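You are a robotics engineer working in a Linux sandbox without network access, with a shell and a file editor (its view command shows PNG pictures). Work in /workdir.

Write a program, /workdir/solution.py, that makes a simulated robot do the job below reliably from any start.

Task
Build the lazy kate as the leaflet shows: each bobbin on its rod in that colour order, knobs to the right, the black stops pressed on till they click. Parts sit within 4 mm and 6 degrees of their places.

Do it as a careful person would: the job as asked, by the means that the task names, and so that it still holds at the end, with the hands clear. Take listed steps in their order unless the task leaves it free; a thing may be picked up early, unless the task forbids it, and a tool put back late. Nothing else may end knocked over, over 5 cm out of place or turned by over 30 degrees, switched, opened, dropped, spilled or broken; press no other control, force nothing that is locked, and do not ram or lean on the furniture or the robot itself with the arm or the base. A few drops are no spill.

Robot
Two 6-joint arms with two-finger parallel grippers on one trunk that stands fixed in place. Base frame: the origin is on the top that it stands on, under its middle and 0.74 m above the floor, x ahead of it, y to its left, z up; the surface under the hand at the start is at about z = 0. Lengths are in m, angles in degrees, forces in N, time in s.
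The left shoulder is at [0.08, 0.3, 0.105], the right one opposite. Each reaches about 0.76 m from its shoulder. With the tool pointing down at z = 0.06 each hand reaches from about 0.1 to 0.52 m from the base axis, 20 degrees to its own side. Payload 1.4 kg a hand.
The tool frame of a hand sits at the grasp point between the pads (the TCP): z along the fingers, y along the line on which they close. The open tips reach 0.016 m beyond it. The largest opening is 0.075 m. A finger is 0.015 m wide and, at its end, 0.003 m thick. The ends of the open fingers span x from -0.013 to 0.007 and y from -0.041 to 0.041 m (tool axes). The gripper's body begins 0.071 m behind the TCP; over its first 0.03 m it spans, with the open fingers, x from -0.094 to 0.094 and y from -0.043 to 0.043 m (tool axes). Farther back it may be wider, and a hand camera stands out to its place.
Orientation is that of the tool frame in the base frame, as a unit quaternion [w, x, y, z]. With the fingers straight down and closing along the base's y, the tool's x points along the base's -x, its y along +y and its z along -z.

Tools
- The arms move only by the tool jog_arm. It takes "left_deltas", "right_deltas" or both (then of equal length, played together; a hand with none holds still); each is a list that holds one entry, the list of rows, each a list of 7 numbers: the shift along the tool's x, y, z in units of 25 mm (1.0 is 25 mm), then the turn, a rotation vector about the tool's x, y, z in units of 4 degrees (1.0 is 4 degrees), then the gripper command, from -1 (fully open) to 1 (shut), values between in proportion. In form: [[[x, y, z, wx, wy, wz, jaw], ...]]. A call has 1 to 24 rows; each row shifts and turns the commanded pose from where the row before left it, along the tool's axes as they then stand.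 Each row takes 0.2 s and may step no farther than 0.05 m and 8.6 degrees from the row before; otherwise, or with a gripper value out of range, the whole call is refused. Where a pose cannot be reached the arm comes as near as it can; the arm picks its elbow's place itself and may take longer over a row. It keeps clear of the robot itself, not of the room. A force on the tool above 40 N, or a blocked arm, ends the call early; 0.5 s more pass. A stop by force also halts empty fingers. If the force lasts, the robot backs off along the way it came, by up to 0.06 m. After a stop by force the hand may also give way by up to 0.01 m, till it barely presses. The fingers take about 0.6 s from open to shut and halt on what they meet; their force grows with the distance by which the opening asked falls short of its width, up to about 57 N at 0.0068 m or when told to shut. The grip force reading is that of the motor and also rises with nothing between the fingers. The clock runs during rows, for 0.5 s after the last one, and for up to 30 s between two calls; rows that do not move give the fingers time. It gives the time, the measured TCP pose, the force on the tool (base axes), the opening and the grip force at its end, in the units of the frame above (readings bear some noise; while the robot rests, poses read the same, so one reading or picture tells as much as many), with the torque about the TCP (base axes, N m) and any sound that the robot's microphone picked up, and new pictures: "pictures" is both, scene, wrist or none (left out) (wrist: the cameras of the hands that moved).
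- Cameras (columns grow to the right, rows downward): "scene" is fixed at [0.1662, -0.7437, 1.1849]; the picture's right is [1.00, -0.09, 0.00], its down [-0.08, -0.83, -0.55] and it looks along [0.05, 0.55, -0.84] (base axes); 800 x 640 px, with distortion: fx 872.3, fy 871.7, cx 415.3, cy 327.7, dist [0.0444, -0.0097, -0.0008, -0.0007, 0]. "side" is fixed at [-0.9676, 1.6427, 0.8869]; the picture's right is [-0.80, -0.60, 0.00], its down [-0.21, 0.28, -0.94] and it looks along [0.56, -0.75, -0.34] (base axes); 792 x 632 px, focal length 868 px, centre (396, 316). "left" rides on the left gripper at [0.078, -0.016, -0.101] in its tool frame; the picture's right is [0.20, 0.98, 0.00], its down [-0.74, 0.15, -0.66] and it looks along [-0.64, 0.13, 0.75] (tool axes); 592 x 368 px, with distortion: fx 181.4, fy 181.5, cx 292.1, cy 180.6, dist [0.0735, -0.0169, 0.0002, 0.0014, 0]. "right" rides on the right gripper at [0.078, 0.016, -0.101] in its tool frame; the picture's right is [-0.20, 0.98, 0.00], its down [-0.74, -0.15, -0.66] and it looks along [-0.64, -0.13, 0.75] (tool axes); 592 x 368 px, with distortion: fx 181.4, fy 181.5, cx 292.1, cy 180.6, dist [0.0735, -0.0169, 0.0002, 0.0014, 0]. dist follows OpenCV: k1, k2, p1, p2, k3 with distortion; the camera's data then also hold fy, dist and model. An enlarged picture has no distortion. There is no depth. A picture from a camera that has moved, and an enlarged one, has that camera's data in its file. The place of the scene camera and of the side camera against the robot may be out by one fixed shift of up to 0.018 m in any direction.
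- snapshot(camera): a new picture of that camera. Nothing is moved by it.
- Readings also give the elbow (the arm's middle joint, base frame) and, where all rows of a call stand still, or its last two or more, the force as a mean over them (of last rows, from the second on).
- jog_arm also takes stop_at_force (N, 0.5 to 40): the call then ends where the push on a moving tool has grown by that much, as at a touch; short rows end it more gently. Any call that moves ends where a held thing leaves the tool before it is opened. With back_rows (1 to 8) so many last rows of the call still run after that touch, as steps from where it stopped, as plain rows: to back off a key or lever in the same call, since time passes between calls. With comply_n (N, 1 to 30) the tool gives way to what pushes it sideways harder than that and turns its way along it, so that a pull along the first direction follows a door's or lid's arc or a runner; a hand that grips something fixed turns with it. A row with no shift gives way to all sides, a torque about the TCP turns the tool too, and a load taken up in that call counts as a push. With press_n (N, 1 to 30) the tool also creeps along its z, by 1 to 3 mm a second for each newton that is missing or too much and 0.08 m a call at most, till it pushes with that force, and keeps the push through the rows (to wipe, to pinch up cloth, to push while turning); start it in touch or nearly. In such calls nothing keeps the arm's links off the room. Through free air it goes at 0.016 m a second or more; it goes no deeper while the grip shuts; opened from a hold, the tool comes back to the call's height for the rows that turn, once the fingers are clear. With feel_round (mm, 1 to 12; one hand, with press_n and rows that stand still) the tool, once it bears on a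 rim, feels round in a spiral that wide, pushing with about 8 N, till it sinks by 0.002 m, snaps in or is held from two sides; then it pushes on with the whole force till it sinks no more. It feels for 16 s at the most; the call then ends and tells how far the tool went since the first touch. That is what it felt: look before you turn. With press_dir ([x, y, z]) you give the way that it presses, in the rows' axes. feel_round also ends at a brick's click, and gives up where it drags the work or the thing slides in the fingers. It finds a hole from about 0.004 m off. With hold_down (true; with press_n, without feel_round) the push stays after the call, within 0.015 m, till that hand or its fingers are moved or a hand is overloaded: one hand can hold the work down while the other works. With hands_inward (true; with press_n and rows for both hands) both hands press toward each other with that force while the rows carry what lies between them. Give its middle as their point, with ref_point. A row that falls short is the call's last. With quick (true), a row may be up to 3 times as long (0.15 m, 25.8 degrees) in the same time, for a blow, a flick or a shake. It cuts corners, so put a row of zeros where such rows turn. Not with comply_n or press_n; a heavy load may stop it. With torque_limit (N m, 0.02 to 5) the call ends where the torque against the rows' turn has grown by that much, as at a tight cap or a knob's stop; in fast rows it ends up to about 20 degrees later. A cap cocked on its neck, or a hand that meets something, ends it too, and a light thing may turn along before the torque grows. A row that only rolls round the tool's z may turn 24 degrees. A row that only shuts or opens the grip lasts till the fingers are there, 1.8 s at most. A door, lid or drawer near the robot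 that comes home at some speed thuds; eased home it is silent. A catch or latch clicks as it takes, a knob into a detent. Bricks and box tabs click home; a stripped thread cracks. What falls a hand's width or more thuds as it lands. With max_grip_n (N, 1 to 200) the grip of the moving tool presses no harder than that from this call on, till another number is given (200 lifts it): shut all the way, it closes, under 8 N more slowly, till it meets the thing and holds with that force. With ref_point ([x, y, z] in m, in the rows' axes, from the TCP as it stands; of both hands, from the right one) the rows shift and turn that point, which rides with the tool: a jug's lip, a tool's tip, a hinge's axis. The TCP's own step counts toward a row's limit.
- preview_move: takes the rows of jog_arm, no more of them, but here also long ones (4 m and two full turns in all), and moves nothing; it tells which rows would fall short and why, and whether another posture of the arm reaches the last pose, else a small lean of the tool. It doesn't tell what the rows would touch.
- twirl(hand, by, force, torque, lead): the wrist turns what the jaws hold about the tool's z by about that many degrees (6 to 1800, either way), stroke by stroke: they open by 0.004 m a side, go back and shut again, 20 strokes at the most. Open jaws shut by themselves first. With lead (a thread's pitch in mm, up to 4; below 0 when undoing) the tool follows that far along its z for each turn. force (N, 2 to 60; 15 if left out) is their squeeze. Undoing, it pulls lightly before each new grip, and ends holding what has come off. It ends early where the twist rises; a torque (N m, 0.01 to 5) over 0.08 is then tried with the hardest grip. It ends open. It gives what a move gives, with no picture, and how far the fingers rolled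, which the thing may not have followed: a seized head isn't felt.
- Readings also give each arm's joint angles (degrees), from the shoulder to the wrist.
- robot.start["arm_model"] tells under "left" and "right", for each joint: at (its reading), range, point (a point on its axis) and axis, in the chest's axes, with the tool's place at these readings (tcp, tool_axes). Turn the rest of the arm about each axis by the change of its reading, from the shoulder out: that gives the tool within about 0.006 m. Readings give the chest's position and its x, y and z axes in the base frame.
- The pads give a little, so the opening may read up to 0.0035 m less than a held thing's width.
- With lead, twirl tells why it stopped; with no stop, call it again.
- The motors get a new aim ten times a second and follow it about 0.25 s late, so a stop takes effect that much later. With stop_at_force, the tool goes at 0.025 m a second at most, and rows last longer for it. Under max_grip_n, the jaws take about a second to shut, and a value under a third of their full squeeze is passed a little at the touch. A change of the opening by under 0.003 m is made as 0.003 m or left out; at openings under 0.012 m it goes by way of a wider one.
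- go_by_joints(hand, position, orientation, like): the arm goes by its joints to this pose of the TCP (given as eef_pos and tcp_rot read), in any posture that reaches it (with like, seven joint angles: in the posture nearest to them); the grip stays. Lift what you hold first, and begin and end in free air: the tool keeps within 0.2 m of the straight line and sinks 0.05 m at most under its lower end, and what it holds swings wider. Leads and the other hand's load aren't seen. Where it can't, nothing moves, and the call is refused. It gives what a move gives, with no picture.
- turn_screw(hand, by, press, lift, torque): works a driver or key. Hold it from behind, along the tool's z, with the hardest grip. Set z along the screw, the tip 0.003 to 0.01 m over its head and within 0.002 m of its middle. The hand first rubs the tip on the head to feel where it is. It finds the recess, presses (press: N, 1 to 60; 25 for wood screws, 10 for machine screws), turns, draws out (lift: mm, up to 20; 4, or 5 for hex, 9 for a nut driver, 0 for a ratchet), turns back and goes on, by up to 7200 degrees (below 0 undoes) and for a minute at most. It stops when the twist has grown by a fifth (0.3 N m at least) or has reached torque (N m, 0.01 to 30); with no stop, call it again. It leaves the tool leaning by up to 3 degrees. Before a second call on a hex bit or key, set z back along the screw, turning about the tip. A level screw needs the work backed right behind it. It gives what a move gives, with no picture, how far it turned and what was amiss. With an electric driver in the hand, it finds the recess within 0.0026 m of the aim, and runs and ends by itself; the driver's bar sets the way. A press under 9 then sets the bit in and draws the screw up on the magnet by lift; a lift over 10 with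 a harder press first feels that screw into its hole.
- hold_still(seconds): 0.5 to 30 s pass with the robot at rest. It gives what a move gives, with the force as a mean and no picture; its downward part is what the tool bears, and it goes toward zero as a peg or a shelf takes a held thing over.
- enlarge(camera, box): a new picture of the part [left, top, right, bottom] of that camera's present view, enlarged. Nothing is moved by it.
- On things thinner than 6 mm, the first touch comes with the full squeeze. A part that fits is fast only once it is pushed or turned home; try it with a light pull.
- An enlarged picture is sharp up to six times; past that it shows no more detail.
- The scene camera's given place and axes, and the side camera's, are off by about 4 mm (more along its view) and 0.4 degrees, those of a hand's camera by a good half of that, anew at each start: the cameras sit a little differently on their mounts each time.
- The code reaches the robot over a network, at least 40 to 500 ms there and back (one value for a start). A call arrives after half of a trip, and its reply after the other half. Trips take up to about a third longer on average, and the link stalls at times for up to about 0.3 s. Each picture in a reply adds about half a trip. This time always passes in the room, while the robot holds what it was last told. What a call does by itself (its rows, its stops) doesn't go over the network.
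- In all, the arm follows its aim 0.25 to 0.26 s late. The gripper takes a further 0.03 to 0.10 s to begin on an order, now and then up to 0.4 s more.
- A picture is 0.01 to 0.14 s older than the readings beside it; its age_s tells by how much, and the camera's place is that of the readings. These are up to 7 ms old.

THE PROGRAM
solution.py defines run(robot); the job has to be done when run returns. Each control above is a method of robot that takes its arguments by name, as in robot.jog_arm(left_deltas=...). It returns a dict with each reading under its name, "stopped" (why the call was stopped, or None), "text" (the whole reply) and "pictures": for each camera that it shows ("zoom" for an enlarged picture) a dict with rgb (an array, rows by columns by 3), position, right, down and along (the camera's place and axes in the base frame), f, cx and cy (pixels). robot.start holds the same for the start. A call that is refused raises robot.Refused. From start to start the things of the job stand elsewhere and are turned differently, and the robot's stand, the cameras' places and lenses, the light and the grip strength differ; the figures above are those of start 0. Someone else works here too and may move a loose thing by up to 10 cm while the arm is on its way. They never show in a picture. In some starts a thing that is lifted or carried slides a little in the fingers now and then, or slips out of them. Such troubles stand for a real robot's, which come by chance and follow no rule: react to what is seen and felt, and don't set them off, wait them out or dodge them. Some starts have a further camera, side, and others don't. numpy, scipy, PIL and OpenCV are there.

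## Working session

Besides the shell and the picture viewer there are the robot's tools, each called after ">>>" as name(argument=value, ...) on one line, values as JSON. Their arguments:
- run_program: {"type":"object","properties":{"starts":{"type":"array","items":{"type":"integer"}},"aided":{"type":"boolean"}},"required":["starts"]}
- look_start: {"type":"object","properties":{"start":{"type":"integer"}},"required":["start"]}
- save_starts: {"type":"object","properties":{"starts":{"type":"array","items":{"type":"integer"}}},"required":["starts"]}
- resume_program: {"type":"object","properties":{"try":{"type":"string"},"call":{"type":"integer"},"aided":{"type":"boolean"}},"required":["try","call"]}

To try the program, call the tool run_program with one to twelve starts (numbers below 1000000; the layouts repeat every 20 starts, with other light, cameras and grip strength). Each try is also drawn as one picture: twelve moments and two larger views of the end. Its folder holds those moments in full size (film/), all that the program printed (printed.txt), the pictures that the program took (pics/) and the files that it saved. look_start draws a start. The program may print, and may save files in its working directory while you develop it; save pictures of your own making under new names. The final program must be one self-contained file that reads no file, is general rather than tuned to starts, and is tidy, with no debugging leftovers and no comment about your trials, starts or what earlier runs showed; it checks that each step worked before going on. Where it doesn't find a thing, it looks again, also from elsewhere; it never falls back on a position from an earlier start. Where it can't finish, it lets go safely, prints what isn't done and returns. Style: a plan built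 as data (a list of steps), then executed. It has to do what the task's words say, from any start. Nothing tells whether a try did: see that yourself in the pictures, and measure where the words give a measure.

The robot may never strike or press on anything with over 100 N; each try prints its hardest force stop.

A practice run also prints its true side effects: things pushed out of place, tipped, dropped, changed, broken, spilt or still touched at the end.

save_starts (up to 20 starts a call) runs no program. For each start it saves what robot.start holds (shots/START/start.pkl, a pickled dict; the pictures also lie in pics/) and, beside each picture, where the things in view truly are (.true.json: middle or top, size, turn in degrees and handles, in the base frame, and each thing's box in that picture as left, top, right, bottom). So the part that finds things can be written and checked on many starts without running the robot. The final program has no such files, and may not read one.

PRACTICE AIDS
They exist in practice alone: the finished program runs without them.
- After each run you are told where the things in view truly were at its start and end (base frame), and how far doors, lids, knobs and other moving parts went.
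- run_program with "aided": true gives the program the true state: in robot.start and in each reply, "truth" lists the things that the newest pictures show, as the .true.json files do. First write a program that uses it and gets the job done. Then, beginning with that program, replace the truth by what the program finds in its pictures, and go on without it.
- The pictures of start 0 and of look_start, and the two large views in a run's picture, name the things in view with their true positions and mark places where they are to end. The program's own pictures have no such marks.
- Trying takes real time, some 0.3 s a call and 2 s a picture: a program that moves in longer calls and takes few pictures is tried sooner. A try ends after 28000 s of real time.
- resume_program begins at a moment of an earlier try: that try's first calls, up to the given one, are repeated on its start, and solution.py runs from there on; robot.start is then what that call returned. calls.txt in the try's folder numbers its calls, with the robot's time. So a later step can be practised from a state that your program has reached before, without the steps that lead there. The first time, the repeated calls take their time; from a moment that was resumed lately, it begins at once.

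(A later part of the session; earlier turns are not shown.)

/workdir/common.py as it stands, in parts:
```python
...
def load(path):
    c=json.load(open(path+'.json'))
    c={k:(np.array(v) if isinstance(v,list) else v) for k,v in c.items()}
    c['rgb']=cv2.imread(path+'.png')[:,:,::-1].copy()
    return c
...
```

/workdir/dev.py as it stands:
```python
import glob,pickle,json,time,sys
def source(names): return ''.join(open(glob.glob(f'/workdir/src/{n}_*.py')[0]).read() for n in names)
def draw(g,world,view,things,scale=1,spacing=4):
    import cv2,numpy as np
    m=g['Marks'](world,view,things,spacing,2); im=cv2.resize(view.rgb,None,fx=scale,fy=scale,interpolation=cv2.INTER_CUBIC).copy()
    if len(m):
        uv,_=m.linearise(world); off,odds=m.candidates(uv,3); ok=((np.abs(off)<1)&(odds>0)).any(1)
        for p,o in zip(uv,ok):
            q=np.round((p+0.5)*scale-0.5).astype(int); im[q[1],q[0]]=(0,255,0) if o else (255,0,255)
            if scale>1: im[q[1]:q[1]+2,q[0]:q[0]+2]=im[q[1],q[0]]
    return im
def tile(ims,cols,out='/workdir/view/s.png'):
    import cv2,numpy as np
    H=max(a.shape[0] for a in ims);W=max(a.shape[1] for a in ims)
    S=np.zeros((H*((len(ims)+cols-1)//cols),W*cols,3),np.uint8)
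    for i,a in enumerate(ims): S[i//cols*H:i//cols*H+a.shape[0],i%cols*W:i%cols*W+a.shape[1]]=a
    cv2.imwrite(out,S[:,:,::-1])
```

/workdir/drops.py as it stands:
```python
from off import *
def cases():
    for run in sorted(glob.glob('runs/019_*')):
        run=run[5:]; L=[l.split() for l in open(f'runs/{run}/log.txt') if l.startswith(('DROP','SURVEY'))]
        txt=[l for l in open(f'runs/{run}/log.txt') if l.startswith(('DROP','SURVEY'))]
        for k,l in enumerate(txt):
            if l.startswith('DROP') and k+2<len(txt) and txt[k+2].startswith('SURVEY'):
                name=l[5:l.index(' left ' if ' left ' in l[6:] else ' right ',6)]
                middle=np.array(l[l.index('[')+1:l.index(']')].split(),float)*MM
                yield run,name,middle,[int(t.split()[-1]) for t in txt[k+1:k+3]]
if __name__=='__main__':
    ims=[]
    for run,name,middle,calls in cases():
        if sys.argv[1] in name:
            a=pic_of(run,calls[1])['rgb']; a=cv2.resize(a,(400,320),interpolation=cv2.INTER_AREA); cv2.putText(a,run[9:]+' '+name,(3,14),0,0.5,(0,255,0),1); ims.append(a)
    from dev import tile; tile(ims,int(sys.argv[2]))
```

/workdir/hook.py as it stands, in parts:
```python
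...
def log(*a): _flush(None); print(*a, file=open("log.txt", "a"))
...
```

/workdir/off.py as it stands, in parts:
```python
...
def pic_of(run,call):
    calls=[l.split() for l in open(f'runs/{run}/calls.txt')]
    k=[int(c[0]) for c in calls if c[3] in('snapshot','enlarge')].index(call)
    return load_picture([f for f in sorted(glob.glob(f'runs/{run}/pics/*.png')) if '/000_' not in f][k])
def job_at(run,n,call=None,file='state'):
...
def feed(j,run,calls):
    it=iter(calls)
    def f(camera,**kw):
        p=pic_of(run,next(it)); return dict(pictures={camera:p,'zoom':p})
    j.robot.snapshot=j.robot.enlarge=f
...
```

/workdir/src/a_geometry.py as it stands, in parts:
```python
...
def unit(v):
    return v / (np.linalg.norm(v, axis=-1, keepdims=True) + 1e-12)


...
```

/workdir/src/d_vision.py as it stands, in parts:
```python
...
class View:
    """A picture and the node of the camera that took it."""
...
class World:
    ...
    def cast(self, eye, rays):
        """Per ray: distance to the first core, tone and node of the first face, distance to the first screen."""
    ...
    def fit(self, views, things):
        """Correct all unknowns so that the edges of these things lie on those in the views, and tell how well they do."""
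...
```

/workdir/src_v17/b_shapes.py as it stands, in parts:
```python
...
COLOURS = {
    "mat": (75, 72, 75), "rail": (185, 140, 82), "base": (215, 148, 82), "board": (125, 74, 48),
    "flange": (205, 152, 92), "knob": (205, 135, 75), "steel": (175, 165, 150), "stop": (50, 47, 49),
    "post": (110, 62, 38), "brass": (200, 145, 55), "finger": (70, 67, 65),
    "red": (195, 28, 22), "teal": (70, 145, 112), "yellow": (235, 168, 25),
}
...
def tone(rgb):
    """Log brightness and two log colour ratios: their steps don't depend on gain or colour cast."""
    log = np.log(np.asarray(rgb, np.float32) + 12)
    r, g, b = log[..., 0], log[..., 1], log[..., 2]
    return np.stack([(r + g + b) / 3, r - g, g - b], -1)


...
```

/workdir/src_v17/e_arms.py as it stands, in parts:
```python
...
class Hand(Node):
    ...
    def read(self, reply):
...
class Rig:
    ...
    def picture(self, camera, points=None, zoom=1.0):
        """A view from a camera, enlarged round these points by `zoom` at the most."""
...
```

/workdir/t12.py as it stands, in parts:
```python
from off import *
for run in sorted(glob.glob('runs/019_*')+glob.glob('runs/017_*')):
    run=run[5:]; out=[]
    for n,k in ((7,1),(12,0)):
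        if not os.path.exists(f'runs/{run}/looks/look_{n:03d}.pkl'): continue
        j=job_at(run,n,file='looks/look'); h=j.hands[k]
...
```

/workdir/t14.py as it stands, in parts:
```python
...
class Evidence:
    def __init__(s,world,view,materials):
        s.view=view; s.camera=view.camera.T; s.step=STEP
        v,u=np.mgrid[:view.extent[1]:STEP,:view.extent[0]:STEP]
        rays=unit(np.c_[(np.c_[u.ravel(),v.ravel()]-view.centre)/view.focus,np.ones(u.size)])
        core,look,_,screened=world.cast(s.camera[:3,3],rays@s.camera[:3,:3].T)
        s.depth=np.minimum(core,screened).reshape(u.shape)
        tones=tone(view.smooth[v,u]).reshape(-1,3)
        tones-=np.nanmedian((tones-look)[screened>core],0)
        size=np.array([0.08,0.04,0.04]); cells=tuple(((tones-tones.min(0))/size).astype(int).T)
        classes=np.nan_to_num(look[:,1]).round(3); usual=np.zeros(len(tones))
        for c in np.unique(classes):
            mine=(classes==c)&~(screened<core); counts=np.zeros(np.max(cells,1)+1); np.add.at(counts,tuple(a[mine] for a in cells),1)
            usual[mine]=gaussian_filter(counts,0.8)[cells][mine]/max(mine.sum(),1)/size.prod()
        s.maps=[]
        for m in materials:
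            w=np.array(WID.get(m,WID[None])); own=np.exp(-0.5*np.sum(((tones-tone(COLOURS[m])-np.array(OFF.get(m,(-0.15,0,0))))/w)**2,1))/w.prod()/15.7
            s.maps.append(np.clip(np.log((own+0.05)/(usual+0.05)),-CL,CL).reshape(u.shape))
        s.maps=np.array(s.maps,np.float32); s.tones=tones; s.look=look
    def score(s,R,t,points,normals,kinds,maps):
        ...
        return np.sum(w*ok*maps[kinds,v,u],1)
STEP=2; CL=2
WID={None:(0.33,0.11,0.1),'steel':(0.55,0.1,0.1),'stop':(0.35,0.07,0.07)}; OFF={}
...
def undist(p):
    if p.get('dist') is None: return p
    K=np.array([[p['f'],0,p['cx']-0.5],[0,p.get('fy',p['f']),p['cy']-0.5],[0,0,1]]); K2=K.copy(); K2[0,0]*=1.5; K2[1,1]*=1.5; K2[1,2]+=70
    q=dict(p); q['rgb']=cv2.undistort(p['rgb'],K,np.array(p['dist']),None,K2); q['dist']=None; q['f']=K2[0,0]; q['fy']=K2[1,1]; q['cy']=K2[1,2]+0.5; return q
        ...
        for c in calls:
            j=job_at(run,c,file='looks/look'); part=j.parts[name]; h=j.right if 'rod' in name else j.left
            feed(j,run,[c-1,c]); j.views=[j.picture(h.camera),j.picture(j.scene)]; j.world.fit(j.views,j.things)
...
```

View /workdir/view/s.png

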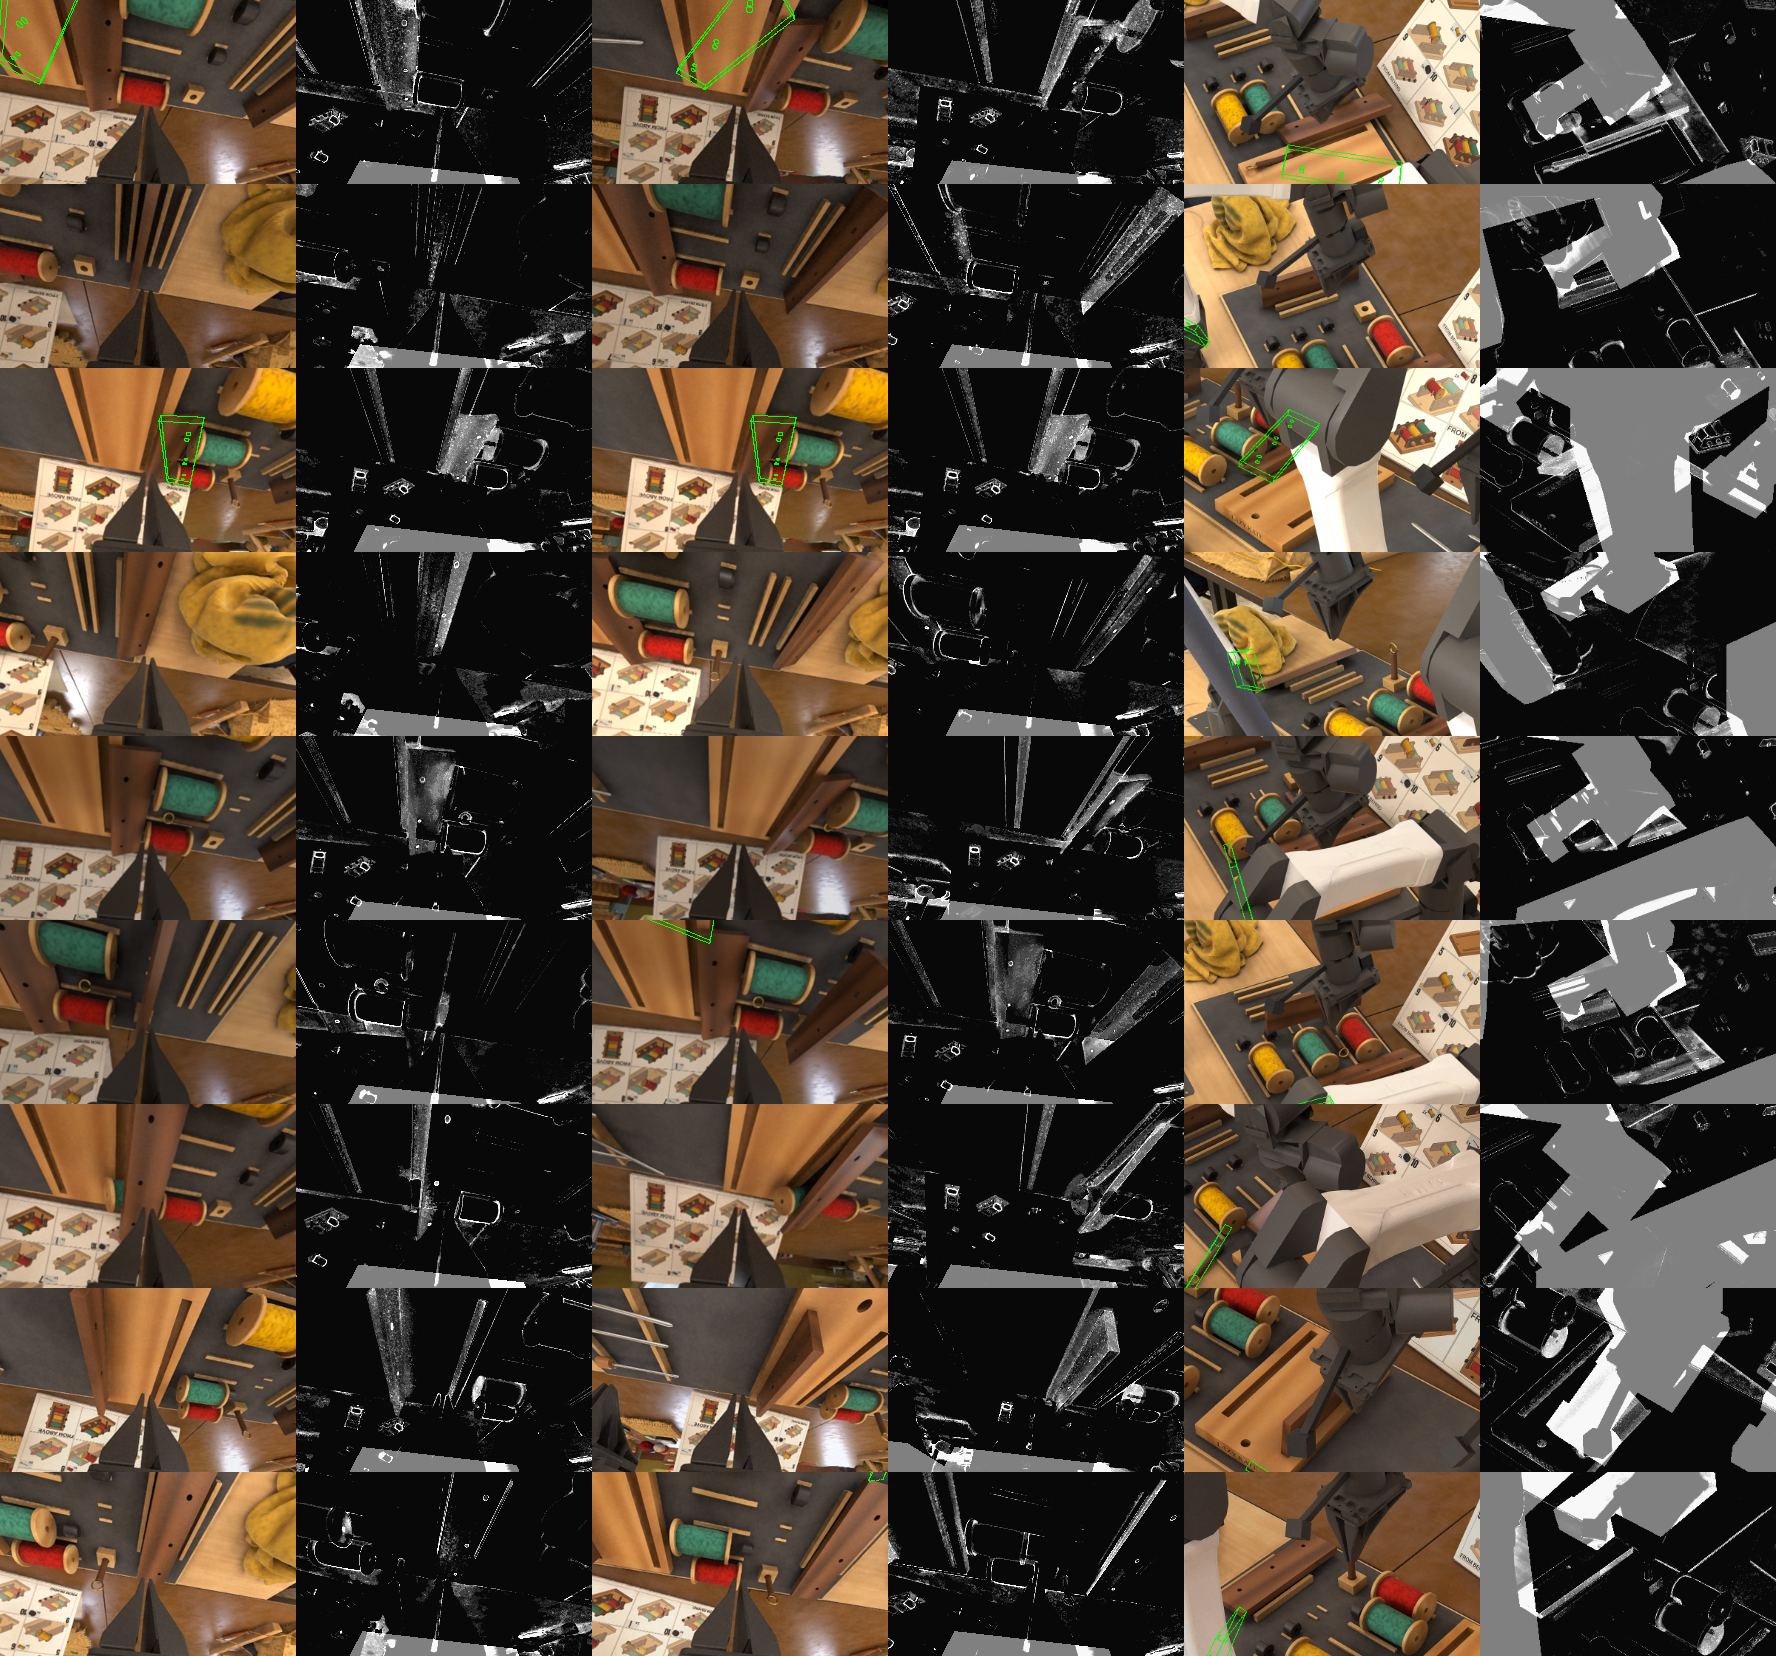

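```bash
cd /workdir && cat > t15.py <<'EOF'
from off import *
from t14 import undist
rng=np.random.default_rng(0); D=defaultdict(list)
key={round(float(tone(c)[1]),3):m for m,c in COLOURS.items()}
for run in sorted(glob.glob('runs/019_*')+glob.glob('runs/017_*')):
    run=run[5:]
    for n,k in ((2,0),(2,1),(11,0),(6,1)):
        j=job_at(run,n,file='looks/look'); feed(j,run,[n-1,n]); cams=pickle.load(open(f'runs/{run}/looks/look_{n:03d}.pkl','rb'))['cameras']
        vs=[j.picture(getattr(j,c).camera) for c in cams]; j.world.fit(vs,j.things)
        i=cams.index(j.hands[k].name); view=View(undist(pic_of(run,n-1+i)),j.hands[k].camera); C=view.camera.T
        v,u=np.mgrid[:view.extent[1]:3,:view.extent[0]:3]
        rays=unit(np.c_[(np.c_[u.ravel(),v.ravel()]-view.centre)/view.focus,np.ones(u.size)])
        core,look,_,screened=j.world.cast(C[:3,3],rays@C[:3,:3].T)
        tones=tone(view.smooth[v,u]).reshape(-1,3); ok=(screened>core)
        cls=np.array([key.get(round(float(x),3),'?') for x in look[:,1]])
        off=np.nanmedian((tones-look)[ok&(cls=='mat')],0)
        for m in COLOURS:
            mine=ok&(cls==m)
            if mine.sum()>12: r=(tones-tone(COLOURS[m])-off)[mine]; D[m].append(np.r_[np.median(r,0),np.subtract(*np.percentile(r,[84,16],axis=0))/2])
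        D['off'].append(np.r_[off,0,0,0])
np.set_printoptions(precision=2)
for m,a in D.items(): a=np.array(a); print(f'{m:8}',len(a),tone(COLOURS.get(m,(0,0,0))),'median',np.median(a[:,:3],0),'across',a[:,:3].std(0),'within',np.median(a[:,3:],0))
EOF
export OMP_NUM_THREADS=1 OPENBLAS_NUM_THREADS=1; timeout 570 python3 t15.py
```

```text
Traceback (most recent call last):
  File "/workdir/t15.py", line 8, in <module>
    j=job_at(run,n,file='looks/look'); feed(j,run,[n-1,n]); cams=pickle.load(open(f'runs/{run}/looks/look_{n:03d}.pkl','rb'))['cameras']
  File "/workdir/off.py", line 19, in job_at
    r=[r for r in rec if r['side']==h.name and r['n']<=(call or n)][-1]
      ~~~~~~~~~~~~~~~~~~~~~~~~~~~~~~~~~~~~~~~~~~~~~~~~~~~~~~~~~~~~~^^^^
IndexError: list index out of range
```

```bash
cd /workdir && sed -i 's/for n,k in ((2,0),(2,1),(11,0),(6,1)):/for n,k in ((11,0),(6,1),(6,0),(11,1)):/' t15.py && export OMP_NUM_THREADS=1 OPENBLAS_NUM_THREADS=1; timeout 570 python3 t15.py
```

```text
mat      96 [ 4.45  0.04 -0.04] median [-0.  0.  0.] across [0. 0. 0.] within [0.15 0.02 0.02]
rail     96 [4.95 0.26 0.48] median [-0.21 -0.06 -0.21] across [0.15 0.01 0.02] within [0.28 0.03 0.06]
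base     96 [5.01 0.35 0.53] median [-0.08 -0.03 -0.11] across [0.17 0.01 0.02] within [0.32 0.04 0.05]
board    48 [4.49 0.47 0.36] median [-0.39 -0.14 -0.13] across [0.17 0.03 0.04] within [0.32 0.04 0.06]
flange   72 [5.04 0.28 0.46] median [-0.46 -0.01 -0.06] across [0.23 0.03 0.04] within [0.27 0.05 0.07]
stop     38 [ 4.11  0.05 -0.03] median [ 0.17 -0.   -0.01] across [0.09 0.04 0.07] within [0.26 0.05 0.05]
post     48 [4.34 0.5  0.39] median [-0.09 -0.17 -0.12] across [0.17 0.01 0.04] within [0.14 0.03 0.07]
finger   96 [4.37 0.04 0.03] median [ 0.02  0.03 -0.02] across [0.12 0.02 0.02] within [0.14 0.04 0.04]
red      72 [4.18 1.64 0.16] median [ 0.21 -0.39 -0.04] across [0.1  0.03 0.01] within [0.19 0.18 0.05]
teal     57 [ 4.76 -0.65  0.24] median [ 0.09  0.1  -0.13] across [0.11 0.09 0.02] within [0.14 0.08 0.02]
yellow   20 [4.77 0.32 1.58] median [-0.22 -0.01 -0.23] across [0.12 0.02 0.3 ] within [0.08 0.02 0.34]
off      96 [2.48 0.   0.  ] median [-0.24  0.05  0.1 ] across [0.15 0.03 0.03] within [0. 0. 0.]
steel    48 [5.16 0.05 0.09] median [ 0.01 -0.03 -0.09] across [0.08 0.01 0.02] within [0.21 0.02 0.04]
brass    13 [4.87 0.3  0.85] median [-0.13 -0.04 -0.32] across [0.17 0.03 0.05] within [0.33 0.07 0.12]
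knob     24 [4.95 0.39 0.52] median [ 0.04 -0.1  -0.18] across [0.07 0.01 0.01] within [0.25 0.03 0.07]
```

```bash
cd /workdir && python3 - <<'EOF'
s=open('t14.py').read()
a=s.index("        tones-=np.nanmedian"); b=s.index("        s.maps=np.array")
s=s[:a]+'''        mat=tone(COLOURS['mat'])
        onmat=(screened>core)&np.isclose(look[:,1],mat[1],atol=1e-3)
        tones-=np.median(tones[onmat],0)
        def density(c):
            c=(c-mat)*(1,0.75,0.75)-(0.1,0,0); w=np.stack([np.full(c.shape[:-1],0.33),*(0.03+0.1*np.abs(c[...,k])+0.03*np.hypot(c[...,1],c[...,2]) for k in (1,2))],-1)
            return np.exp(-0.5*np.sum(((tones-c)/w)**2,-1))/w.prod(-1)/15.7+EPS
        usual=np.nan_to_num(density(look),nan=UNK)
        s.maps=[np.clip(np.log(density(tone(COLOURS[m]))/usual),-CL,CL).reshape(u.shape) for m in materials]
'''+s[b:]
s=s.replace("STEP=2; CL=2","STEP=2; CL=2; EPS=0.5; UNK=12")
open('t14.py','w').write(s)
EOF
export OMP_NUM_THREADS=1 OPENBLAS_NUM_THREADS=1; timeout 570 python3 t14.py board
```

```text
019_start122 right board 4+4s  | 202 d=17 tilt 96/114 | 202 d=39 tilt 98/114 | 199 d=16 tilt 92/114 | 199 d=14 tilt 81/114
019_start122 left board 2+4s  | 140 d=13 tilt 10/0 | 137 d=14 tilt 170/0 | 135 d=29 tilt 171/0 | 134 d=15 tilt 79/114
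019_start123 right board 2+2s  | 169 d=24 tilt 74/113 | 162 d=40 tilt 74/113 | 160 d=16 tilt 81/113 | 157 d=27 tilt 86/113
019_start123 left board 2+3s  | 97 d=11 tilt 123/119 | 97 d=19 tilt 117/119 | 89 d=13 tilt 72/119 | 88 d=34 tilt 58/119
019_start125 right board 3+3s  | 164 d=32 tilt 96/65 | 161 d=18 tilt 86/65 | 158 d=44 tilt 92/65 | 156 d=13 tilt 80/65
019_start125 left board 2+3s  | 182 d=27 tilt 96/65 | 175 d=28 tilt 88/65 | 173 d=15 tilt 79/65 | 162 d=4 tilt 83/65
019_start126 right board 3+2s  | 134 d=29 tilt 113/68 | 132 d=40 tilt 112/68 | 131 d=48 tilt 106/68 | 128 d=34 tilt 105/68
019_start126 left board skip FileNotFoundError(2, 'No such file or directory')
019_start129 right board 3+3s  | 82 d=6 tilt 173/4 | 78 d=29 tilt 91/4 | 78 d=15 tilt 173/4 | 71 d=50 tilt 96/4
019_start129 left board 2+2s  | 274 d=23 tilt 98/90 | 267 d=18 tilt 98/90 | 258 d=25 tilt 100/90 | 257 d=6 tilt 97/90
019_start130 right board 3+2s  | 79 d=20 tilt 18/25 | 74 d=56 tilt 87/25 | 71 d=70 tilt 176/25 | 71 d=71 tilt 174/25
019_start130 left board 2+3s  | 164 d=17 tilt 81/59 | 164 d=19 tilt 84/59 | 159 d=29 tilt 111/59 | 156 d=31 tilt 110/59
019_start131 right board 3+3s  | 71 d=30 tilt 63/0 | 69 d=35 tilt 55/0 | 67 d=29 tilt 44/0 | 67 d=36 tilt 45/0
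019_start131 left board 2+3s  | 111 d=2 tilt 176/0 | 105 d=28 tilt 70/0 | 100 d=20 tilt 177/0 | 98 d=31 tilt 63/0
019_start133 right board 3+3s  | 119 d=15 tilt 176/0 | 105 d=55 tilt 173/0 | 97 d=24 tilt 177/0 | 97 d=37 tilt 173/0
019_start133 left board skip FileNotFoundError(2, 'No such file or directory')
019_start134 left board 1+3s  | 197 d=20 tilt 93/90 | 186 d=14 tilt 93/90 | 185 d=20 tilt 90/90 | 184 d=32 tilt 103/90
```

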